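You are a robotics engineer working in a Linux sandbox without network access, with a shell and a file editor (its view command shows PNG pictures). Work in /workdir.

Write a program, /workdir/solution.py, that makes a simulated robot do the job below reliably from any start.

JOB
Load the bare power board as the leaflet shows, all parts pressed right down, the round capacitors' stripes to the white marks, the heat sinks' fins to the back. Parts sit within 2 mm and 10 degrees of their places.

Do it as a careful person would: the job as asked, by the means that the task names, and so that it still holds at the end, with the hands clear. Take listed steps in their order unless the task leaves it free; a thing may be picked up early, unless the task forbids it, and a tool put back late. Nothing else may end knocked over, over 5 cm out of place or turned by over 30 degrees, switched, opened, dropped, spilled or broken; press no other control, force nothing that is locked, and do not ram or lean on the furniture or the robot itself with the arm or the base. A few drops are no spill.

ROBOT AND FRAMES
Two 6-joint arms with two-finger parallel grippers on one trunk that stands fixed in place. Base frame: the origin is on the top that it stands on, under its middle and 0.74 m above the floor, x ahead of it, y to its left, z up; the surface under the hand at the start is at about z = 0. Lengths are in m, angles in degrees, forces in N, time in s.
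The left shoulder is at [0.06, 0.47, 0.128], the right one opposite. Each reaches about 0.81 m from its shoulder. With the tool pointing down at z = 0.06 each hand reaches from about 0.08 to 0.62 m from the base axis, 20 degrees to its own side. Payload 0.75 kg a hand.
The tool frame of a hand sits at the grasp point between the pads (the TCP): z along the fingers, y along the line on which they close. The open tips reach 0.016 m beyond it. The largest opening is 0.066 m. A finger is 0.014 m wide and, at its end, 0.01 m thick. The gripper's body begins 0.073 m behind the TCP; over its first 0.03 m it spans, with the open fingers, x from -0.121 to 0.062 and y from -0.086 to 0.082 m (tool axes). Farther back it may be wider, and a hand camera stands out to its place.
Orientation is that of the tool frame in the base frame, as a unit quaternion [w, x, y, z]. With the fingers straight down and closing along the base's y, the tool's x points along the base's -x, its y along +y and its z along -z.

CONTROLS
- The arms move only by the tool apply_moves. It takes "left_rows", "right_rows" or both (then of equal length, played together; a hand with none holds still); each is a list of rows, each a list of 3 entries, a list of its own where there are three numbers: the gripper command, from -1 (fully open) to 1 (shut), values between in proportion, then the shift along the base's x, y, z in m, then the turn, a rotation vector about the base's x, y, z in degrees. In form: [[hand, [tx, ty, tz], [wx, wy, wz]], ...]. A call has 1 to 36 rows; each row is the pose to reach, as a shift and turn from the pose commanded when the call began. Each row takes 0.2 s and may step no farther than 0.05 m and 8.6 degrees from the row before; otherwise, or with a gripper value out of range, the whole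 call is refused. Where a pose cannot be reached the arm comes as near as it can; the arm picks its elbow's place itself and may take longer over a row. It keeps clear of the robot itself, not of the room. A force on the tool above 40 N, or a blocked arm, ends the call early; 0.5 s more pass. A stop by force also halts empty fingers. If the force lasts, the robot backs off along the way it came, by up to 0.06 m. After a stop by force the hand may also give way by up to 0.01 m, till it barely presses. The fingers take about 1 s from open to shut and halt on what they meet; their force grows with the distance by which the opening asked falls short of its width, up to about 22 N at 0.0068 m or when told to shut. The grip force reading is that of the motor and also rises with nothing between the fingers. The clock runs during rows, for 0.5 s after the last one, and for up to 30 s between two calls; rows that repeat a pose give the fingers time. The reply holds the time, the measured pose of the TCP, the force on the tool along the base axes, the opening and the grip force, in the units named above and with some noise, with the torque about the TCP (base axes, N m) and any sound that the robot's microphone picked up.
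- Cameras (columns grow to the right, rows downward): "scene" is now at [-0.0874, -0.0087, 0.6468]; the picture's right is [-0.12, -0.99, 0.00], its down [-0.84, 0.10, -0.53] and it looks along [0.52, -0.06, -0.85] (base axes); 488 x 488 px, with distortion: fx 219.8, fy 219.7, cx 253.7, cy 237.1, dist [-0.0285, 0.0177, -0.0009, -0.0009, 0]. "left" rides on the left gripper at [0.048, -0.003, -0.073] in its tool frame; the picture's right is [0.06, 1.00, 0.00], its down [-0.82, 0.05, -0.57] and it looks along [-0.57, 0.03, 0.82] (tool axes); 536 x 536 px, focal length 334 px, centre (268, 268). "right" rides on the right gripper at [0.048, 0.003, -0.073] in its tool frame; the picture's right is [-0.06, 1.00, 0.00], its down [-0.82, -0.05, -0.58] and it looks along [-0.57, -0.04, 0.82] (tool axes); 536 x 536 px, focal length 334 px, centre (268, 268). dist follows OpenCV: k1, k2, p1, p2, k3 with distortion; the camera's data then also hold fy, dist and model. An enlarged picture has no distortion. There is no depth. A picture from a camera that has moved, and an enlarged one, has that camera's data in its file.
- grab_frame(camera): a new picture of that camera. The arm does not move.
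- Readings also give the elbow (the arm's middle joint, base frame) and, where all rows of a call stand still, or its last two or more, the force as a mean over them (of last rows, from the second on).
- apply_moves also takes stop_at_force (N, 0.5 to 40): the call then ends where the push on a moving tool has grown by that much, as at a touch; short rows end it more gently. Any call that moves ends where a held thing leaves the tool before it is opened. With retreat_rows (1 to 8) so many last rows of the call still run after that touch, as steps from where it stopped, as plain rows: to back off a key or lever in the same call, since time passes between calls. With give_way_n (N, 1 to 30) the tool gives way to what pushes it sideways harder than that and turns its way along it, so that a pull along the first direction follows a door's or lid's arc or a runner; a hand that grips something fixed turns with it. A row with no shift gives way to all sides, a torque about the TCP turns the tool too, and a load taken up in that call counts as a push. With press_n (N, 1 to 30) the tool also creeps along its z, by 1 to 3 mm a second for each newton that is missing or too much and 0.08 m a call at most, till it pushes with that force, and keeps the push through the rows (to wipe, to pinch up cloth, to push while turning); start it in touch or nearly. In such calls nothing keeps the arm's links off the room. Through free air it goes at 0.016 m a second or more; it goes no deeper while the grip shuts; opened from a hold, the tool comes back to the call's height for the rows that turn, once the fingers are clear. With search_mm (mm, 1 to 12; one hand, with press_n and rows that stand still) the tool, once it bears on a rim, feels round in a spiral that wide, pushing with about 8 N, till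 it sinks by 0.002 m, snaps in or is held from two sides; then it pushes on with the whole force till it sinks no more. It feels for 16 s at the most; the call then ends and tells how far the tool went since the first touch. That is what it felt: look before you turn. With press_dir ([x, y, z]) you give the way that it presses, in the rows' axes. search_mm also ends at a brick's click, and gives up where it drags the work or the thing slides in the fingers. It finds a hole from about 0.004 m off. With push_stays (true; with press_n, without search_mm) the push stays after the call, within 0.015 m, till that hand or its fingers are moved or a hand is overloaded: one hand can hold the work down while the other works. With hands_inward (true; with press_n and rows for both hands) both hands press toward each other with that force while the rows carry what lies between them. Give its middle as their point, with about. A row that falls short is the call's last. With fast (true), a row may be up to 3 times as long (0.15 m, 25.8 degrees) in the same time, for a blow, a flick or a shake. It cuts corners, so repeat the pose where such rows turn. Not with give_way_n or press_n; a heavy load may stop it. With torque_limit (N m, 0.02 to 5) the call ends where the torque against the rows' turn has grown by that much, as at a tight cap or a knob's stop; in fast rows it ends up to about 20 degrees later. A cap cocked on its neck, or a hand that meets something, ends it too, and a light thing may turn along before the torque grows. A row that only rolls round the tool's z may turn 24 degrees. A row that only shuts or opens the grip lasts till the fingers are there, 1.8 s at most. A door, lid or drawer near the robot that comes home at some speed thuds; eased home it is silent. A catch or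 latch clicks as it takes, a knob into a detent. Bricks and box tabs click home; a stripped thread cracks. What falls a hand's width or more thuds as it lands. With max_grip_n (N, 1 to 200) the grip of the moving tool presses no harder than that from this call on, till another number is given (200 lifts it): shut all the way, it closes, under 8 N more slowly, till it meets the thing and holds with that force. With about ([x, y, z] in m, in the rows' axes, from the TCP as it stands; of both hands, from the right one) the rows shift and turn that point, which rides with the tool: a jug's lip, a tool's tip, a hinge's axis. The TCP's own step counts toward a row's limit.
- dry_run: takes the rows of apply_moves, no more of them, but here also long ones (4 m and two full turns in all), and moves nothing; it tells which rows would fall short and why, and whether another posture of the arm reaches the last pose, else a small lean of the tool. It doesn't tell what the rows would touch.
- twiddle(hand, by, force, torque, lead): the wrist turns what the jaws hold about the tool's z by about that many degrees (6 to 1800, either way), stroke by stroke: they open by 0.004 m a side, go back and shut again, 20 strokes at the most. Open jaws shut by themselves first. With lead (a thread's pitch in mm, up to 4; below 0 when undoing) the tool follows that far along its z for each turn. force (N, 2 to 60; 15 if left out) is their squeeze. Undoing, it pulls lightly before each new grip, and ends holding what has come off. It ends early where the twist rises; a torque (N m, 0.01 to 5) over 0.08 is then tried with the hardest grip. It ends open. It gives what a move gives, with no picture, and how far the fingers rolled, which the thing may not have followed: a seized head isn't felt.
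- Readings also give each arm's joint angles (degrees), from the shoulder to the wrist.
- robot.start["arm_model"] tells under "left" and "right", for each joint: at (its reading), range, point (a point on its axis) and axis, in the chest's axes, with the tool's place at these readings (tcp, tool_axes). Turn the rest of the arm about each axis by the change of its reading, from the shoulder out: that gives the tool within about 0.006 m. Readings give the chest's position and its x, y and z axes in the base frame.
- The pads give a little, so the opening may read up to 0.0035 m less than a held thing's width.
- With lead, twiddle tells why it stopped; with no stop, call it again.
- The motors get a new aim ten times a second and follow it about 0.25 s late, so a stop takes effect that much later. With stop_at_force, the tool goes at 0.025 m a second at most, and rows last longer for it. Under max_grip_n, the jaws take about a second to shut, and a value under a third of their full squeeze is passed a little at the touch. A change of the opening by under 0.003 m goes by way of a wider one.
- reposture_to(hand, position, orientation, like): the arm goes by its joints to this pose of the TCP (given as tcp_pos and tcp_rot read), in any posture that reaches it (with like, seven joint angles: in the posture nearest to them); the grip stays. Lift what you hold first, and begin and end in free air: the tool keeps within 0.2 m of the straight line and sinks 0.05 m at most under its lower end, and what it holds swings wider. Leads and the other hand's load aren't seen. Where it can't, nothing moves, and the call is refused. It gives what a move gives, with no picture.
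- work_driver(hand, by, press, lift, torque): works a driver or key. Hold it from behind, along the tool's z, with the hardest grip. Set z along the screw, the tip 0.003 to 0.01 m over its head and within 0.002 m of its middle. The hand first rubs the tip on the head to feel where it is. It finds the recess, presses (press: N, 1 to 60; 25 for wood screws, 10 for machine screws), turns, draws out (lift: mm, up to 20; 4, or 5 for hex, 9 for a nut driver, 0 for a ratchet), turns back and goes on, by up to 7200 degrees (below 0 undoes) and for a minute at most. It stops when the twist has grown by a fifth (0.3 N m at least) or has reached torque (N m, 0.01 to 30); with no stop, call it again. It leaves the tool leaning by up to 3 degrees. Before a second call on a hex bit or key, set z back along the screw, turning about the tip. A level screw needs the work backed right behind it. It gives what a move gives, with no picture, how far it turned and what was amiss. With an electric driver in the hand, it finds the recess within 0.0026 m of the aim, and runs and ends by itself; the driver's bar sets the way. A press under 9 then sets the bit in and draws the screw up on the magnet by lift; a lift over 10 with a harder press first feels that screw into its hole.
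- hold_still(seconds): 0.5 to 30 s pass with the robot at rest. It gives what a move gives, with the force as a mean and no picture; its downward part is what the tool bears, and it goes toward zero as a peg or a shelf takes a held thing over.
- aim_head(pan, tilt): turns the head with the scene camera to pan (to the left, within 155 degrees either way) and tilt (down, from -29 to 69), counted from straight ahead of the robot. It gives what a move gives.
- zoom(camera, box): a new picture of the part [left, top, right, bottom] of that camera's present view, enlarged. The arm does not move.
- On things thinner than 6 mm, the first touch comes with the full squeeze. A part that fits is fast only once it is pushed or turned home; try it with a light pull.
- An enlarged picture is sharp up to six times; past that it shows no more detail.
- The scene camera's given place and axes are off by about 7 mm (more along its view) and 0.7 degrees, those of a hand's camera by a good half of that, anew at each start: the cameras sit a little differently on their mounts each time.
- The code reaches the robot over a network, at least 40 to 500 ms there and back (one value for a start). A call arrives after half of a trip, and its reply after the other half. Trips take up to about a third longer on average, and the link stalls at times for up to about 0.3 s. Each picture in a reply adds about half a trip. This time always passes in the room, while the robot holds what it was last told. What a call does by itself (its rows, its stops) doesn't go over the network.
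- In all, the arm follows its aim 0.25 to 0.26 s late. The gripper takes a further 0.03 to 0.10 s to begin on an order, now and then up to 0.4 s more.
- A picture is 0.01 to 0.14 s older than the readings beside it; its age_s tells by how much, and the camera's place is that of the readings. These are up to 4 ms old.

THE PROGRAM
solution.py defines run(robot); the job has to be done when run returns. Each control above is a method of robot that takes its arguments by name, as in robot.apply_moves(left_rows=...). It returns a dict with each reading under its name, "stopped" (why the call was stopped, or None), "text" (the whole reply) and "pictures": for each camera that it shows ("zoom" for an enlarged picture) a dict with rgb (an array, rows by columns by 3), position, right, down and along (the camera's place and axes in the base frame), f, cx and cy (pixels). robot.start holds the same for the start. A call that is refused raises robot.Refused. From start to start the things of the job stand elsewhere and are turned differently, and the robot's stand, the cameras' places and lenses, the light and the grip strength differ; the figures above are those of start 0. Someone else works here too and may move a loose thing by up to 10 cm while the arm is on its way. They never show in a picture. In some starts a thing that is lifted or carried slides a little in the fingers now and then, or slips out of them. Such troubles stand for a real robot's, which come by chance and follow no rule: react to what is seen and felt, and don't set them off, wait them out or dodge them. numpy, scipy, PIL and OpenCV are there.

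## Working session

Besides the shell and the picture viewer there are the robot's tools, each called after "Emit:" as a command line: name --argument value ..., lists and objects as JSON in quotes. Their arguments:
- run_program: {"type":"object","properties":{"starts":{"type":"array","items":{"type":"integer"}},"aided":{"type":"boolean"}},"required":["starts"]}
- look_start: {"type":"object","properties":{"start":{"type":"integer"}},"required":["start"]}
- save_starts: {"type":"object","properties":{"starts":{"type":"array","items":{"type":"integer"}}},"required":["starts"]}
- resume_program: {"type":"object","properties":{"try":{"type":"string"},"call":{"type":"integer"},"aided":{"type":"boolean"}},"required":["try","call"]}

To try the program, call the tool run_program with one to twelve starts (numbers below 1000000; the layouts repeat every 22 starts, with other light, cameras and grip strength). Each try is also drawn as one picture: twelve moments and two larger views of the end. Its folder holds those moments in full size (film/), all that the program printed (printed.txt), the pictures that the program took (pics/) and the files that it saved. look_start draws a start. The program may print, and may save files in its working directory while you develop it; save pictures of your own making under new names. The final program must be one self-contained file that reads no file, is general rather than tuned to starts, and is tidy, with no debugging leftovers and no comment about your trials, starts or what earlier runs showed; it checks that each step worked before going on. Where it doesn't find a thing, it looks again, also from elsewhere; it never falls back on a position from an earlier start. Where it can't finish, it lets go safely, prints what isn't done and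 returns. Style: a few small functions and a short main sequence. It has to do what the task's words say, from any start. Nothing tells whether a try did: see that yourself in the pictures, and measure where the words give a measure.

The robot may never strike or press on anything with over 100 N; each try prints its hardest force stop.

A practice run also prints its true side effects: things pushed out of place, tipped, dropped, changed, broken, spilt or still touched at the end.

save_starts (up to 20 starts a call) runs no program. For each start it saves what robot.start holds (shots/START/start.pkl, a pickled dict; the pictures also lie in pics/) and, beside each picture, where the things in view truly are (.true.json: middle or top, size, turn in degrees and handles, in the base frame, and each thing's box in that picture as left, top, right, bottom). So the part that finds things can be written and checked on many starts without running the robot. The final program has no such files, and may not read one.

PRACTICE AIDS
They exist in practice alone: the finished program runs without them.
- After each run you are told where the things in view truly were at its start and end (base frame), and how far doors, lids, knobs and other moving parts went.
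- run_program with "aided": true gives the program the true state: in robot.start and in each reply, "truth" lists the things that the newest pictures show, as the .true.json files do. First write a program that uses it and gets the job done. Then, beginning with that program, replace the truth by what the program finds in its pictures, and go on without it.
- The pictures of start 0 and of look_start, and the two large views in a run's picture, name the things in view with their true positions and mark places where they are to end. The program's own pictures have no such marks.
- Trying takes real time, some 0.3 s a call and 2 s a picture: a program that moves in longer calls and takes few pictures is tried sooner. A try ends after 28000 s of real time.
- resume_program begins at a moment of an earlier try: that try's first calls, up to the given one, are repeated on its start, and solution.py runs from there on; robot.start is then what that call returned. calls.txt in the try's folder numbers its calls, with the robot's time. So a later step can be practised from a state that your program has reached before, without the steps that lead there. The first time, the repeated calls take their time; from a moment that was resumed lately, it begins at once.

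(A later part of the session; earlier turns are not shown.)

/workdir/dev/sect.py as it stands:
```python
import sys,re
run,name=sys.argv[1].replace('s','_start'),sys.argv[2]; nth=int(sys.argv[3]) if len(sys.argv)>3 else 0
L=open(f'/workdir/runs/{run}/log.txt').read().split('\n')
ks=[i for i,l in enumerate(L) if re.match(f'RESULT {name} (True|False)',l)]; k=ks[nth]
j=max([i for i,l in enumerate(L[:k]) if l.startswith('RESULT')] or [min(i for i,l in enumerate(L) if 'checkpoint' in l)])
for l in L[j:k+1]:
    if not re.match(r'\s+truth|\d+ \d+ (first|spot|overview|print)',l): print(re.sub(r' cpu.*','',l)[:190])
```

```bash
cd /workdir; python3 dev/sect.py 025s5 "mains header" | cut -c1-150; python3 dev/sect.py 025s5 "relay" | cut -c1-150 | head -70
```

```text
RESULT output header True 648 93
290 648 checkpoint ==== filled 3 loose 22
294 657 examine mains header 107 0.78 at (384.1 461.0 13.4) moved (0.1 -0.3 1.7) (0.3 1.2 0.1)
294 657 pick mains header 23.30 left (0.0 -1.0 0.0) (-1.0 0.0 0.0) (0.0 1.0 0.0) (0.0 -3.5 14.5)
296 670 again mains header 63 0.84 at (384.3 461.2 13.3) moved (0.2 0.2 -0.0) (-0.2 -0.3 0.0)
298 673 reached (0.3 -0.2 -0.3) (1.8 0.4 3.5)
299 674 pinch mains header 15.40 16.00 (-0.2 -0.2 -0.0)(0.2 0.2 -0.0)
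301 676 inspect mains header 58 0.85 at (8.9 -0.6 13.1) moved (1.0 -0.6 -0.3) (-0.1 3.3 -1.8)
301 676 pass 18.15 (-0.0 -1.0 0.0) (0.9 -0.0 0.5) (1.9 0.0 -1.6)
305 689 inspect mains header 54 0.86 at (9.0 -0.7 13.0) moved (0.1 -0.1 -0.1) (0.1 -0.9 -0.2)
306 689 again mains header 33 0.79 at (260.8 -153.0 128.2) moved (-0.6 0.0 0.6) (-0.2 -0.0 -0.7)
309 694 reached (-1.3 0.3 0.2) (9.3 6.1 -1.2)
310 695 pinch mains header 9.10 10.00 (1.5 -0.8 -0.1)(0.0 -0.2 -0.0)
313 698 inspect mains header 40 0.85 at (8.7 0.3 13.8) moved (-0.8 0.3 1.4) (0.0 3.8 1.9)
313 698 pass 10.96 (0.0 1.0 0.0) (0.5 0.0 -0.9) (-0.4 -0.0 15.2)
316 709 inspect mains header 39 0.85 at (8.5 0.2 14.3) moved (-0.2 -0.1 0.5) (-0.4 -0.3 0.1)
317 709 again mains header 50 0.79 at (258.9 -155.2 132.6) moved (0.7 -0.5 0.0) (-0.2 -0.7 0.3)
319 712 reached (0.5 -0.0 -0.2) (-2.6 13.0 -2.3)
320 714 pinch mains header 8.90 10.00 (-0.9 0.1 0.2)(-0.0 -0.0 0.1)
323 717 inspect mains header 42 0.82 at (4.8 -0.5 18.7) moved (1.7 -0.5 0.8) (0.3 1.9 -0.0)
326 723 inspect mains header 48 0.80 at (4.8 -0.5 18.8) moved (-0.0 -0.0 0.1) (0.2 0.3 0.2)
332 730 above (-0.0 -0.6 6.1)(-0.1 0.0 -0.0) off 0.6 6.1 F (-1.4 1.3 -2.0) w 8.9
333 731 down (-0.6 -0.5 3.1)(-0.1 0.1 -0.1) off 0.8 3.1 F (1.8 -1.6 3.5) w 8.9
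334 732 pushed (-1.1 0.3 2.4)(-0.1 0.1 -0.2) off 1.2 2.4 F (11.2 -14.3 1.0) w 8.9
335 732 home (-1.1 0.3 2.3)(-0.2 0.0 -0.2) off 1.1 2.3 F (7.5 -9.9 1.6) w 8.9
336 733 home (-0.7 0.6 2.0)(-0.1 -0.1 -0.3) off 0.9 2.1 F (-3.0 1.1 1.7) w 8.9
337 733 inspect mains header 46 0.79 at (4.6 -0.5 18.9) moved (-0.2 0.0 0.1) (-0.4 -0.8 0.5)
337 733 seen (-0.3 0.3 2.2)(-0.8 0.9 -0.5) off 0.5 2.3 F (-3.0 1.1 1.7) w 8.9
340 737 seated mains header 52 0.81 at (442.7 -64.9 44.3) moved (-0.1 -0.0 0.4) (-0.1 -0.3 -0.3)
346 743 top press left (-1.4 2.4 -3.9) (5.8 -8.4 10.0)
347 744 top press left (-0.9 2.3 -4.9) (6.9 -10.3 14.8)
350 747 seated mains header -30 0.17 at (442.7 -65.1 44.9) moved (-0.3 -0.1 0.8) (-0.0 0.0 0.5)
352 751 off seat 0.00 0.00
the mains header has not stayed in its place; trying again
352 751 checkpoint ==== filled 3 loose 21
359 765 examine mains header 5 0.40 at (442.2 -65.4 38.7) moved (1.0 3.5 -7.1) (-39.4 143.0 46.1)
370 788 examine mains header -10 0.37 at (396.0 -19.7 36.8) moved (3.8 0.8 -7.3) (30.5 -173.0 -5.1)
386 829 examine mains header 61 0.68 at (410.6 130.0 44.7) moved (0.4 -0.5 -0.9) (6.9 -5.6 177.3)
386 829 room mains header (410.4 129.9 38.2)(0.6 2.6 99.3)
there is no room to grasp the mains header; trying again
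386 829 checkpoint ==== filled 3 loose 22
418 889 examine mains header 39 0.58 at (407.0 143.7 46.2) moved (0.1 0.2 -1.3) (-6.4 -12.5 178.7)
418 889 pick mains header 22.59 left (-0.0 -0.0 1.0) (-0.0 -1.0 0.0) (-0.0 0.0 -1.0) (4.0 0.0 14.5)
420 897 again mains header 38 0.72 at (408.4 142.6 46.7) moved (1.5 -1.1 0.5) (-0.1 0.3 0.1)
424 902 reached (-0.3 4.2 -5.1) (1.3 1.4 7.7)
the fingers did not get round the mains header; trying again
424 902 checkpoint ==== filled 3 loose 23
429 909 examine mains header 63 0.72 at (410.3 130.5 45.2) moved (-0.2 0.8 1.1) (-1.2 -8.0 -179.2)
429 909 room mains header (410.2 130.6 38.7)(0.5 1.2 -80.2)
433 919 examine mains header 44 0.71 at (408.9 141.7 44.2) moved (2.4 0.5 -3.8) (1.4 -2.9 178.8)
there is no room to grasp the mains header; trying again
433 919 checkpoint ==== filled 3 loose 23
437 928 examine mains header 45 0.80 at (410.6 129.6 44.0) moved (-0.1 -0.1 -0.2) (0.2 1.1 -1.3)
437 928 room mains header (410.6 129.1 37.5)(-3.4 -3.5 -81.6)
441 938 examine mains header 61 0.68 at (407.4 141.4 46.8) moved (-1.0 -0.4 1.9) (-0.1 -2.0 -0.5)
443 943 again mains header 35 0.69 at (408.5 142.4 46.6) moved (1.1 1.0 -0.2) (-0.2 -0.0 0.1)
447 948 reached (0.7 4.0 -5.6) (2.3 -0.4 8.3)
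the fingers did not get round the mains header; trying again
RESULT mains header False 948 299
RESULT bridge rectifier False 1058 109
505 1060 checkpoint ==== filled 3 loose 23
no relay was found; trying again
820 1346 checkpoint ==== filled 3 loose 23
857 1394 examine relay 97 0.69 at (507.1 -172.9 21.6) moved (-0.8 -0.8 3.7) (-2.3 -0.3 -179.6)
857 1394 pick relay 4.04 right (0.0 -0.0 1.0) (-1.0 0.0 0.0) (-0.0 -0.3 -1.0) (0.0 0.7 11.0)
859 1406 again relay 54 0.85 at (507.2 -173.2 21.6) moved (0.1 -0.3 -0.0) (0.1 0.1 -0.3)
863 1411 reached (0.7 0.6 -0.4) (-6.7 -5.8 1.0)
864 1412 pinch relay 18.90 20.00 (-1.0 -0.2 0.4)(0.0 -0.3 0.1)
866 1414 inspect relay 49 0.88 at (-3.9 0.0 14.5) moved (-2.8 0.0 1.6) (0.2 -0.1 0.3)
869 1417 inspect relay 46 0.88 at (-3.7 0.1 14.1) moved (0.2 0.1 -0.4) (-0.2 0.4 -0.1)
875 1424 above (-0.0 -0.2 7.0)(0.1 -0.0 -0.1) off 0.2 7.0 F (-5.3 -9.5 -3.0) w 18.9
876 1425 down (0.3 -0.6 3.1)(-0.4 -0.3 0.2) off 0.7 3.1 F (6.1 13.8 5.3) w 18.9
877 1426 pushed (0.1 -0.3 3.2)(-0.2 -0.4 0.0) off 0.3 3.3 F (-3.7 -8.0 2.9) w 18.9
878 1427 pushed (-0.6 0.2 3.1)(-0.1 -0.2 -0.1) off 0.7 3.1 F (-6.0 -12.1 3.3) w 18.9
879 1428 home (-0.7 0.4 3.1)(0.1 -0.0 -0.1) off 0.8 3.1 F (-2.0 -5.1 4.9) w 18.9
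880 1428 home (-0.6 0.4 3.1)(0.1 -0.0 -0.1) off 0.7 3.1 F (-1.5 -4.4 9.3) w 18.9
881 1428 inspect relay 46 0.91 at (-3.7 0.1 14.0) moved (0.0 0.0 -0.1) (-0.0 -0.2 -0.0)
881 1428 seen (-1.3 -1.5 3.5)(0.3 0.1 -0.0) off 2.0 3.5 F (-1.5 -4.4 9.3) w 18.9
885 1431 inspect relay 48 0.88 at (-3.7 0.2 14.0) moved (-0.0 0.0 0.0) (-0.2 0.1 -0.1)
891 1438 above (-0.1 -0.5 6.9)(-0.1 0.2 0.1) off 0.5 7.0 F (-1.0 -1.2 -3.4) w 18.9
892 1439 down (0.9 -0.8 4.1)(-0.3 -0.3 0.2) off 1.2 4.1 F (3.3 5.7 2.7) w 18.9
893 1440 pushed (1.1 -0.6 3.9)(-0.2 -0.3 0.2) off 1.2 4.0 F (1.4 3.2 3.5) w 18.9
894 1440 pushed (0.3 0.2 3.0)(0.1 -0.0 -0.1) off 0.4 3.0 F (5.5 10.7 11.1) w 18.9
895 1441 home (0.3 0.1 3.0)(0.0 -0.1 -0.2) off 0.3 3.0 F (-1.2 -2.2 6.5) w 18.9
896 1442 home (0.5 -0.1 3.0)(0.1 -0.1 -0.2) off 0.5 3.0 F (-4.2 -10.6 5.0) w 18.9
897 1442 inspect relay 49 0.91 at (-3.7 0.1 14.0) moved (0.0 -0.0 -0.0) (0.0 -0.1 -0.0)
897 1442 seen (-0.1 -1.9 3.5)(0.3 0.1 -0.1) off 1.9 3.5 F (-4.2 -10.6 5.0) w 18.9
901 1445 inspect relay 47 0.87 at (-3.7 0.1 14.0) moved (-0.0 0.0 0.0) (0.2 0.1 -0.1)
907 1452 above (0.0 -0.5 6.6)(-0.1 0.1 0.0) off 0.5 6.6 F (1.8 3.6 -3.7) w 18.9
908 1452 down (0.4 -0.9 5.3)(-0.3 -0.2 -0.0) off 1.0 5.3 F (2.1 3.5 1.5) w 18.9
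909 1453 pushed (0.3 -0.5 3.3)(-0.2 -0.2 0.0) off 0.5 3.3 F (0.1 0.4 3.6) w 18.9
910 1454 pushed (0.1 0.0 3.3)(-0.0 -0.2 -0.0) off 0.2 3.4 F (-5.1 -10.5 3.4) w 18.9
911 1455 home (0.1 0.1 3.3)(0.1 -0.0 -0.1) off 0.2 3.3 F (-7.0 -11.9 4.5) w 18.9
912 1456 home (0.1 0.1 3.2)(-0.1 -0.2 0.0) off 0.1 3.3 F (5.0 11.0 11.4) w 18.9
913 1456 inspect relay 48 0.91 at (-3.7 0.1 14.0) moved (0.0 -0.0 -0.1) (0.0 -0.2 0.1)
913 1456 seen (-0.4 -1.8 3.7)(0.1 -0.1 -0.1) off 1.8 3.7 F (5.0 11.0 11.4) w 18.9
the relay does not go in; trying again
914 1458 checkpoint ==== filled 3 loose 23
922 1474 examine relay 88 0.79 at (439.7 -269.0 22.5) moved (0.5 -2.4 -1.4) (-22.3 -4.0 -1.0)
922 1474 pick relay 3.21 right (-0.0 -0.0 1.0) (-0.0 -1.0 0.0) (0.3 -0.0 -1.0) (-0.8 0.0 11.5)
924 1481 again relay 48 0.80 at (439.9 -269.2 22.6) moved (0.2 -0.2 0.0) (0.4 0.1 0.1)
928 1485 reached (-0.5 -1.0 0.8) (-4.7 -2.4 0.8)
929 1486 pinch relay 20.50 16.00 (-0.4 0.5 -0.4)(-0.0 -0.5 0.0)
the fingers missed the relay; trying again
929 1486 checkpoint ==== filled 3 loose 24
935 1495 examine relay 101 0.77 at (438.4 -271.7 23.2) moved (-0.1 0.4 0.5) (3.4 0.2 0.4)
935 1495 pick relay 9.45 right (0.0 1.0 -0.0) (1.0 -0.0 0.0) (-0.0 -1.0 0.0) (-0.0 4.0 8.5)
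937 1504 again relay 66 0.81 at (438.6 -272.1 23.3) moved (0.3 -0.4 0.1) (-1.0 -0.1 0.2)
940 1508 reached (0.1 0.3 0.8) (7.4 4.3 -1.5)
941 1509 pinch relay 18.90 20.00 (-0.0 -0.4 -0.7)(-0.0 -0.0 0.2)
943 1510 inspect relay 61 0.86 at (-1.2 0.1 13.2) moved (-1.2 0.1 -0.1) (0.9 -0.6 -0.0)
943 1510 pass 7.36 (-0.0 -1.0 0.0) (-0.0 0.0 -1.0) (0.0 0.0 9.5)
946 1518 inspect relay 50 0.85 at (-1.2 0.1 13.2) moved (0.0 -0.0 0.0) (0.4 -0.1 -0.0)
947 1518 again relay 48 0.81 at (338.3 158.9 128.4) moved (-1.0 -0.6 0.3) (-0.0 0.0 0.2)
953 1526 reached (-10.5 3.3 -10.3) (5.4 1.6 5.0)
the fingers did not get round the relay; trying again
953 1526 checkpoint ==== filled 3 loose 23
954 1527 reply None ['heard: thud']
954 1527 pass 7.99 (0.0 1.0 0.0) (0.0 0.0 -1.0) (-0.0 -0.0 9.5)
958 1541 inspect relay 45 0.84 at (-0.3 0.1 14.7) moved (0.8 0.0 1.5) (-0.2 0.8 -0.1)
959 1541 again relay 44 0.80 at (264.5 -160.8 122.6) moved (0.6 -0.5 -1.0) (-0.5 0.2 0.3)
964 1546 reached (-0.3 -1.1 -0.5) (-0.1 -1.7 2.3)
965 1548 pinch relay 15.30 16.00 (-1.0 -0.4 -0.7)(-0.0 -0.1 -0.1)
968 1551 inspect relay 38 0.85 at (-1.3 -0.4 12.7) moved (-0.3 -0.4 2.4) (-1.2 0.7 -0.6)
971 1557 inspect relay 44 0.86 at (-1.5 -0.4 13.1) moved (-0.3 -0.0 0.4) (0.0 0.1 -0.4)
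973 1560 above (0.3 0.4 7.2)(0.1 -0.1 -0.1) off 0.5 7.2 F (3.7 -3.9 0.7) w 15.3
974 1561 down (0.4 0.6 2.7)(0.1 -0.0 -0.0) off 0.7 2.7 F (1.6 -2.1 4.3) w 15.2
975 1562 pushed (-1.0 -0.4 2.3)(-0.3 0.2 -0.0) off 1.1 2.3 F (1.7 -1.6 2.9) w 15.2
976 1563 home (-0.0 0.1 -0.4)(0.1 -0.0 -0.1) off 0.1 -0.4 F (-2.0 3.4 1.9) w 15.2
```

```bash
cd /workdir/dev; sed -n 336,352p ../runs/025_start5/calls.txt; grep -n "^34[0-9] \|^35[0-2] " -A1 ../runs/025_start5/log.txt | grep -v "^--" | cut -c1-170 | head -20; ls ../runs/025_start5/pics | grep png | sed -n 150,185p | tr '\n' ' '; python3 show.py 400 4 025s5:337 025s5:340 025s5:350 025s5:866
```

```text
336 733.2 s apply_moves
337 733.3 s zoom
338 735.1 s apply_moves
339 736.7 s apply_moves
340 736.8 s zoom
341 739.0 s apply_moves
342 739.1 s grab_frame
343 740.6 s apply_moves
344 741.4 s apply_moves
345 742.1 s apply_moves
346 742.9 s apply_moves
347 743.7 s apply_moves
348 745.6 s apply_moves
349 746.9 s apply_moves
350 747.0 s zoom
351 751.4 s apply_moves
352 751.5 s zoom
204:340 737 seated mains header 52 0.81 at (442.7 -64.9 44.3) moved (-0.1 -0.0 0.4) (-0.1 -0.3 -0.3)
205-     truth (442.0 -70.0 41.0) minus belief (-0.7 -5.1 -3.3)  yaw -82.0 tilt 0
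206:342 739 print 80.27 0.98 (-0.2 -0.1 0.2)(-0.0 0.0 0.0)
207:346 743 top press left (-1.4 2.4 -3.9) (5.8 -8.4 10.0)
208:347 744 top press left (-0.9 2.3 -4.9) (6.9 -10.3 14.8)
209:350 747 seated mains header -30 0.17 at (442.7 -65.1 44.9) moved (-0.3 -0.1 0.8) (-0.0 0.0 0.5)
210-     truth (415.0 -75.0 81.0) minus belief (-27.7 -9.9 36.1)  yaw -80.0 tilt 26
211:352 751 first mains header 9 0.54 at (443.6 -70.7 38.5) moved (0.6 -5.6 -5.6) (-23.4 144.0 -2.1)
212:352 751 off seat 0.00 0.00
213-the mains header has not stayed in its place; trying again
214:352 751 checkpoint ==== filled 3 loose 21 cpu 368 rss 224 wall 17:44
215-354 756 overview (439.1 -48.0 32.3) 629
1341_left.png 1342_zoom.png 1351_zoom.png 1354_zoom.png 1356_left.png 135_right.png 1364_zoom.png 1366_zoom.png 1368_zoom.png 1375_zoom.png 1377_left.png 1378_zoom.png 137_left.png 1387_zoom.png 138_zoom.png 1390_zoom.png 1392_left.png 139_zoom.png 1400_zoom.png 1402_zoom.png 1404_zoom.png 1410_zoom.png 1413_right.png 1414_zoom.png 141_left.png 1426_zoom.png 1433_zoom.png 1435_zoom.png 1437_zoom.png 1444_zoom.png 1447_zoom.png 1448_zoom.png 144_left.png 1459_zoom.png 1460_zoom.png 1468_zoom.png 
```

View /tmp/m.png

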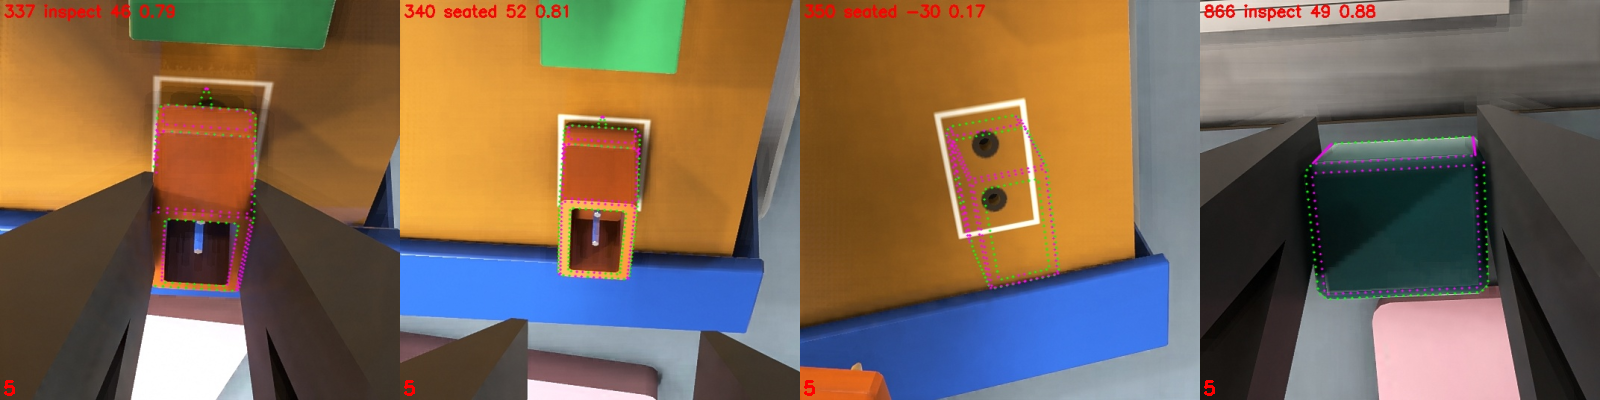

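```bash
cd /workdir; wc -l src/*; ls; ls dev
```

```text
   156 src/00_head.py
   202 src/10_shapes.py
   378 src/20_vision.py
    75 src/25_board.py
   184 src/30_arm.py
   259 src/35_rig.py
    77 src/40_calibrate.py
    75 src/42_bench.py
   157 src/45_survey.py
   247 src/50_plan.py
   156 src/60_skills.py
   160 src/70_seat.py
   122 src/90_main.py
  2248 total
dev
pics
runs
shots
solution.py
src
start0
__pycache__
build.py
cal0.py
cal1.py
dbg
ex.py
exp1.py
exp10.py
exp11.py
exp12.py
exp2.py
exp3.py
exp4.py
exp5.py
exp6.py
exp7.py
exp8.py
exp9.py
fake.py
harness.py
kin0.py
lay.py
lib.py
mont.py
old
seats.py
sect.py
show.py
sim.py
src_before_019
st2.py
stiff.py
t1.py
t10.py
t11.py
t12.py
t13.py
t14.py
t15.py
t16.py
t17.py
t2.py
t3.py
t4.py
t5.py
t6.py
t7.py
t8.py
t9.py
t_board.py
t_clip.py
t_cls.py
t_cls2.py
t_cov.py
t_cov2.py
t_creep.py
t_creep2.py
t_dims.py
t_fit.py
t_fix.py
t_follow.py
t_joint.py
t_joint2.py
t_lea.py
t_over.py
t_plan.py
t_prof.py
t_raw.py
t_self.py
t_short.py
t_spots.py
t_stripe.py
t_sur.py
t_x.py
```

```bash
cd /workdir; cat src/00_head.py src/10_shapes.py
```

```text
"""Loads the bare power board as its leaflet shows.

The hand cameras are first calibrated on the board's print. Every part is then found by fitting
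its shape to pictures, picked up, passed between the hands until it is held the right way up,
guided into its holes by sight, pressed home and checked. Lengths are in mm, angles in radians,
poses are 4x4 matrices. A part's frame has its origin in the middle of its seat, z up.
"""
from collections import namedtuple
from contextlib import suppress
from functools import cached_property, lru_cache
from itertools import permutations, product

import cv2
import numpy as np
from scipy.optimize import least_squares
from scipy.spatial import ConvexHull, HalfspaceIntersection
from scipy.spatial.distance import cdist
from scipy.spatial.transform import Rotation

cv2.setNumThreads(1)
X, Y, Z = np.eye(3)
DEG = np.pi / 180
norm = np.linalg.norm


class Trouble(Exception):
    """A step did not work."""


class DeadEnd(Trouble):
    """There is no way on from here."""


class Lost(Trouble):
    """A part is not where it was thought to be."""

    def __init__(self, part, how):
        super().__init__(f"the {part.name} {how}")
        self.part = part


# ---------------------------------------------------------------- geometry

def pose(rotation=np.eye(3), place=(0, 0, 0)):
    rotation, place = np.asarray(rotation, float), np.asarray(place, float)
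    T = np.zeros(np.broadcast_shapes(rotation.shape[:-2], place.shape[:-1]) + (4, 4))
    T[..., :3, :3], T[..., :3, 3], T[..., 3, 3] = rotation, place, 1
    return T


def shift(vector):
    return pose(place=vector)


def spin(axis, angle):
    """Rotation matrices about a coordinate axis (0, 1, 2)."""
    angle = np.asarray(angle, float)
    R = np.zeros(angle.shape + (3, 3))
    i, j = (axis + 1) % 3, (axis + 2) % 3
    R[..., axis, axis] = 1
    R[..., i, i] = R[..., j, j] = np.cos(angle)
    R[..., j, i] = np.sin(angle)
    R[..., i, j] = -np.sin(angle)
    return R


def turn(rotvec, about=(0, 0, 0)):
    R = cv2.Rodrigues(np.array(rotvec, float))[0]
    return pose(R, about - R @ about)


def nudge(x):
    return shift(x[3:]) @ turn(x[:3])


def rotvec(T):
    return Rotation.from_matrix(T[..., :3, :3]).as_rotvec()


def inv(T):
    R = np.swapaxes(T[..., :3, :3], -1, -2)
    return pose(R, -(R @ T[..., :3, 3:])[..., 0])


def apply(T, points):
    points = np.asarray(points, float)
    if points.ndim == 1:
        return T[..., :3, :3] @ points + T[..., :3, 3]
    return points @ np.swapaxes(T[..., :3, :3], -1, -2) + T[..., None, :3, 3]


def unit(v):
    return v / (norm(v, axis=-1, keepdims=True) + 1e-12)


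def cross(a, b):
    return a[..., [1, 2, 0]] * b[..., [2, 0, 1]] - a[..., [2, 0, 1]] * b[..., [1, 2, 0]]


def facing(z):
    """A rotation whose z axis is the given direction."""
    x = unit(cross(X if abs(z[0]) < 0.8 else Y, z))
    return np.stack([x, cross(z, x), z], 1)


def directions(n):
    """Evenly spread unit vectors."""
    z = 1 - (2 * np.arange(n) + 1) / n
    angle = np.arange(n) * np.pi * (3 - 5 ** 0.5)
    return np.c_[np.sqrt(1 - z * z) * np.cos(angle), np.sqrt(1 - z * z) * np.sin(angle), z]


class Solid:
    """The convex hull of some points."""

    def __init__(self, corners, planes=None):
        if planes is None:
            hull = ConvexHull(corners)
            corners, planes = hull.points[hull.vertices], np.unique(hull.equations.round(5), axis=0)
        self.corners, self.planes = corners, planes

    def at(self, T):
        return Solid(apply(T, self.corners), self.planes @ inv(T))

    def distance(self, points):
        """A lower bound of each point's distance, negative inside."""
        return (self.planes[:, :3] @ points.T + self.planes[:, 3:]).max(0)


def box(x, y, z):
    return Solid(np.array(list(product(x, y, z)), float))


def clearance(points, solids, enough=20.0):
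    """The distance of each point from the nearest solid, as far as it is less than enough."""
    flat = np.ascontiguousarray(points.reshape(-1, 3).T, np.float32)
    result = np.full(flat.shape[1], enough, np.float32)
    least, most = flat.min(1, initial=1e9), flat.max(1, initial=-1e9)
    for solid in solids:
        low, high = solid.corners.min(0) - enough, solid.corners.max(0) + enough
        if (low < most).all() and (high > least).all():
            near = np.flatnonzero(((flat > np.float32(low)[:, None]) & (flat < np.float32(high)[:, None])).all(0))
            result[near] = np.minimum(result[near], solid.distance(flat[:, near].T))
    return result.reshape(points.shape[:-1])


def blocked(points, eye, solids, slack=0.0):
    """Which points are hidden from the eye by the solids."""
    planes = np.concatenate([s.planes for s in solids]).astype(np.float32)
    first = np.cumsum([0] + [len(s.planes) for s in solids[:-1]])
    here = planes[:, :3] @ points.T.astype(np.float32) + (planes[:, 3:] + slack)
    rate = (planes[:, :3] @ eye + planes[:, 3] + slack).astype(np.float32)[:, None] - here
    t = -here / np.where(rate == 0, 1e-9, rate)
    enter = np.maximum.reduceat(np.where(rate < 0, t, 0), first).clip(0)
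    leave = np.minimum.reduceat(np.where(rate >= 0, t, 1), first).clip(None, 1)
    return (enter < leave).any(0)
# ---------------------------------------------------------------- the parts' shapes

Piece = namedtuple("Piece", "corners colour mark", defaults=[False])
PIN = 5.0


def block(x, y, z, colour, bevel=0.0, mark=False):
    """A box with bevelled edges; each extent is a (low, high) pair or a width about zero."""
    low, high = np.array([e if np.ndim(e) else (-e / 2, e / 2) for e in (x, y, z)], float).T
    signs = np.array(list(product((-1, 1), repeat=3)))
    corners = [(low + high) / 2 + signs * ((high - low) / 2 - bevel * (1 - axis)) for axis in (X, Y, Z)]
    return Piece(np.concatenate(corners), colour, mark)


def lathe(profile, colour, axis=2, at=(0, 0, 0), arc=np.pi, sides=32, mark=False):
    """A round body from (radius, height) pairs; with an arc, only the sector about +x."""
    angles = np.linspace(-arc, arc, max(3, round(sides * arc / np.pi)) + 1)
    points = np.array([(r * np.cos(a), r * np.sin(a), h) for r, h in profile for a in angles])
    return Piece(np.roll(points, axis + 1, axis=1) + at, colour, mark)


def cut(piece, axis, level):
    """The piece flattened where it comes closer to zero than the level."""
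    corners = piece.corners.copy()
    corners[:, axis] = np.sign(level) * np.maximum(np.sign(level) * corners[:, axis], abs(level))
    return piece._replace(corners=corners)


def pins(x, y=0.0, radius=0.6):
    profile = [(0.15, -PIN), (radius, 1.5 - PIN), (radius, 0)]
    spots = product((-x, x), {-y, y})
    return [lathe(profile, "pin", at=(a, b, 0), sides=8) for a, b in spots]


def header(length, colour):
    return [block(length, 10, (0, 3.5), colour, 0.6),
            block(length, 10, (3.5, 13), colour, 0.3),
            block(length - 2.8, 7.2, (12, 13.05), "hollow", mark=True)]


def can(radius, height, colour, stripe):
    r, h = radius, height
    return [lathe([(r - 0.6, 0), (r, 0.6), (r, 2), (r - 0.5, 2.6)], colour),
            lathe([(r - 0.5, 2.6), (r, 3.6), (r, h - 1), (r - 1, h)], colour),
            lathe([(r * 0.6, 4), (r + 0.1, 4), (r + 0.1, h - 1), (r - 0.95, h + 0.1), (r * 0.6, h + 0.1)],
                  "white", arc=stripe * DEG, mark=True),
            lathe([(r * 0.62, h - 1), (r * 0.62, h + 0.15)], "metal", mark=True)]


def transformer(base, core, tape, coil, colour):
    winding = block(*coil, colour, 2.0)
    (length, thickness, height), foot = core, base[2][1]
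    return [block(*base, "black", 0.7), block(length - 0.2, thickness, (foot, height - 0.1), "black", 1.0),
            block(length, tape, (foot + 1, height), colour, 0.3, mark=True),
            cut(winding, 1, thickness / 2), cut(winding, 1, -thickness / 2)]


def line_choke():
    profile = [(1.2, 5), (4.1, 7.8), (4.1, 19), (2.6, 21.5)]
    coils = [cut(lathe(profile, "copper", at=(x, side * 4.4, 0), sides=16), 1, side * 3.7)
             for x in (-5.1, 5.1) for side in (-1, 1)]
    return [block(26, 18, (0, 4), "black", 0.7), block(26, 7.4, (4, 25), "black", 1.0), *coils]


def ring_choke():
    middle = (0, 0, 15)
    return [block(22.4, 14.2, (0, 3), "black", 0.7),
            lathe([(9.8, -5.7), (11.1, -3.8), (12, -1.3), (12, 1.3), (11.1, 3.8), (9.8, 5.7)], "copper", 1, middle),
            lathe([(7.6, -5.8), (7.6, 5.8)], "hollow", 1, middle, sides=16)]


def heat_sink():
    fins = [block((x - 0.65, x + 0.65), (1.5, 10.5), (0, 30), "metal") for x in np.linspace(-22.35, 22.35, 8)]
    return [block(46, 3, (0, 30), "metal"), *fins, block(10, (-6, -1.5), (0.3, 16), "black", 0.5),
            lathe([(2.3, -6.6), (2.3, -6)], "metal", 1, (0, 0, 12), sides=16, mark=True)]


def fuse():
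    caps = [lathe([(3.15, side * 9.5), (3.15, side * 15)], "metal", 0, sides=16) for side in (-1, 1)]
    return [lathe([(3, -9.5), (3, 9.5)], "ceramic", 0, sides=16), *caps]


def cover():
    return [block(39, 15, (0, 13), "green", 0.6), block(34.4, 10, (-0.05, 1), "hollow", mark=True)]


def wrap(points):
    """A solid of at most 26 faces around the points."""
    normals = unit(np.array([n for n in product((-1, 0, 1), repeat=3) if any(n)], float))
    planes = np.c_[normals, -(points @ normals.T).max(0)]
    return Solid(HalfspaceIntersection(planes, points.mean(0)).intersections, planes)


class Shape:
    """Convex pieces, with samples of their edges and faces for fitting to pictures."""

    def __init__(self, pieces):
        self.pieces = pieces
        self.solids = [Solid(p.corners) for p in pieces]
        self.corners = np.concatenate([p.corners for p in pieces])
        body = np.concatenate([p.corners for p in pieces if p.colour != "pin" and not p.mark])
        self.middle = (body.min(0) + body.max(0)) / 2
        self.half = np.ptp(body, axis=0) / 2
        self.radius = norm(self.corners - self.middle, axis=1).max()
        self.colours = sorted({p.colour for p in pieces})
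        self.hull = wrap(self.corners)

    def edges_of(self, k):
        """Rows of point, tangent, both faces' normals, weight as an outline, weight as a crease."""
        piece, rows = self.pieces[k], []
        hull = ConvexHull(piece.corners)
        for face, others in enumerate(hull.neighbors):
            for corner, other in enumerate(others):
                n1, n2 = hull.equations[[face, other], :3]
                if other > face and n1 @ n2 < 0.9995:
                    a, b = piece.corners[np.delete(hull.simplices[face], corner)]
                    count = int(norm(b - a) / 0.9) + 1
                    step = norm(b - a) / count * (1.5 if piece.colour == "pin" else 1)
                    crease = 0 if n1 @ n2 > 0.8 or piece.colour == "pin" else 0.2 if n1 @ n2 > 0.5 else 0.45
                    crease = 1 if piece.mark and n1 @ n2 < 0.3 else crease
                    rows += [[*(a + (b - a) * (i + 0.5) / count), *unit(b - a), *n1, *n2, step, step * crease]
                             for i in range(count)]
        rows = np.array(rows)
        for j, other in enumerate(self.pieces):
            if j != k:
                depth = -self.solids[j].distance(rows[:, :3])
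                rows[depth > 0.04, 12:] = 0
                rows[depth > -0.2, 12:] *= 0.3 if other.colour == piece.colour else 1
        return rows[rows[:, 12] > 0]

    def faces_of(self, k):
        """Rows of point, normal times area, colour number."""
        piece, rng = self.pieces[k], np.random.default_rng(0)
        hull = ConvexHull(piece.corners)
        corners = piece.corners[hull.simplices]
        area = norm(cross(corners[:, 1] - corners[:, 0], corners[:, 2] - corners[:, 0]), axis=1) / 2
        count = int(area.sum() / 4) + 1
        face = np.searchsorted(np.cumsum(area), (np.arange(count) + 0.5) / count * area.sum())
        points = np.einsum("ni,nij->nj", rng.dirichlet([1, 1, 1], count), corners[face])
        rows = np.c_[points, hull.equations[face, :3] * area.sum() / count,
                     np.full(count, self.colours.index(piece.colour))]
        buried = [solid.distance(points) < 0.01 for j, solid in enumerate(self.solids) if j != k]
        return rows[~np.any(buried, axis=0)]

    @cached_property
    def edges(self):
        return np.concatenate([self.edges_of(k) for k in range(len(self.pieces))])

    @cached_property
    def faces(self):
        return np.concatenate([self.faces_of(k) for k in range(len(self.pieces))])

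    def edges_from(self, eye):
        """Points, tangents and weights of the edges that show from an eye in the shape's frame."""
        rows = self.edges
        sight = eye - rows[:, :3]
        front1, front2 = (rows[:, 6:9] * sight).sum(1) > 0, (rows[:, 9:12] * sight).sum(1) > 0
        weight = np.where(front1 != front2, rows[:, 12], rows[:, 13] * front1)
        rows, weight = rows[weight > 0], weight[weight > 0]
        shown = ~blocked(rows[:, :3], eye, self.solids, 0.12)
        rows, weight = rows[shown], weight[shown]
        weight = weight * norm(cross(rows[:, 3:6], unit(eye - rows[:, :3])), axis=1)
        flat = (unit(rows[:, :3] - eye) @ facing(unit(self.middle - eye)))[:, :2] * norm(self.middle - eye)
        cells = np.unique(np.floor(flat / 1.3) @ (1, 1000), return_inverse=True)[1]
        return rows[:, :3], rows[:, 3:6], weight / np.maximum(1, np.bincount(cells, weight)[cells] / 1.7)

    @staticmethod
    def signal(view, lines, normals):
        return view.contrast(lines, normals[:, None])

    def faces_from(self, eye):
        """Points, apparent areas and colour numbers of the faces that show from an eye."""
        area = (self.faces[:, 3:6] * unit(eye - self.faces[:, :3])).sum(1)
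        rows, area = self.faces[area > 0], area[area > 0]
        shown = ~blocked(rows[:, :3], eye, self.solids, 0.03)
        return rows[shown, :3], area[shown], rows[shown, 6].astype(int)


SHAPES = {name: Shape(pieces) for name, pieces in {
    "fuse": fuse(),
    "fuse cover": cover(),
    "output header": header(28, "white") + pins(10),
    "mains header": header(16, "orange") + pins(4),
    "bridge rectifier": [block(22, 6, (0, 19), "black", 0.9)] + pins(7.55),
    "relay": [block(20, 16, (0, 17), "teal", 0.9)] + pins(6.25),
    "mains capacitor": [block(26, 11, (0, 19), "yellow", 1.0)] + pins(11.25),
    "ring choke": ring_choke() + pins(6.25),
    "line choke": line_choke() + pins(7.5),
    "output capacitor": can(8, 25, "blue", 33) + pins(3.75, radius=0.5),
    "standby transformer": transformer((21.6, 20, (0, 3.2)), (24, 8.8, 20), 5.2, (16, 17.6, (4, 16.6)), "red")
    + pins(7.5, 7),
    "main transformer": transformer((36, 34, (0, 3.5)), (40, 15, 30), 9.2, (27, 30, (4, 25.5)), "yellow")
    + pins(12.5, 13),
    "heat sink": heat_sink() + pins(19, radius=0.9),
    "reservoir capacitor": can(12.5, 35, "brown", 27) + pins(5),
}.items()}
CANS = ("output capacitor", "reservoir capacitor")


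def round_axis(shape):
    """The axis about which a part's body is round, if there is one."""
    return {SHAPES["fuse"]: 0, **{SHAPES[name]: 2 for name in CANS}}.get(shape)
```

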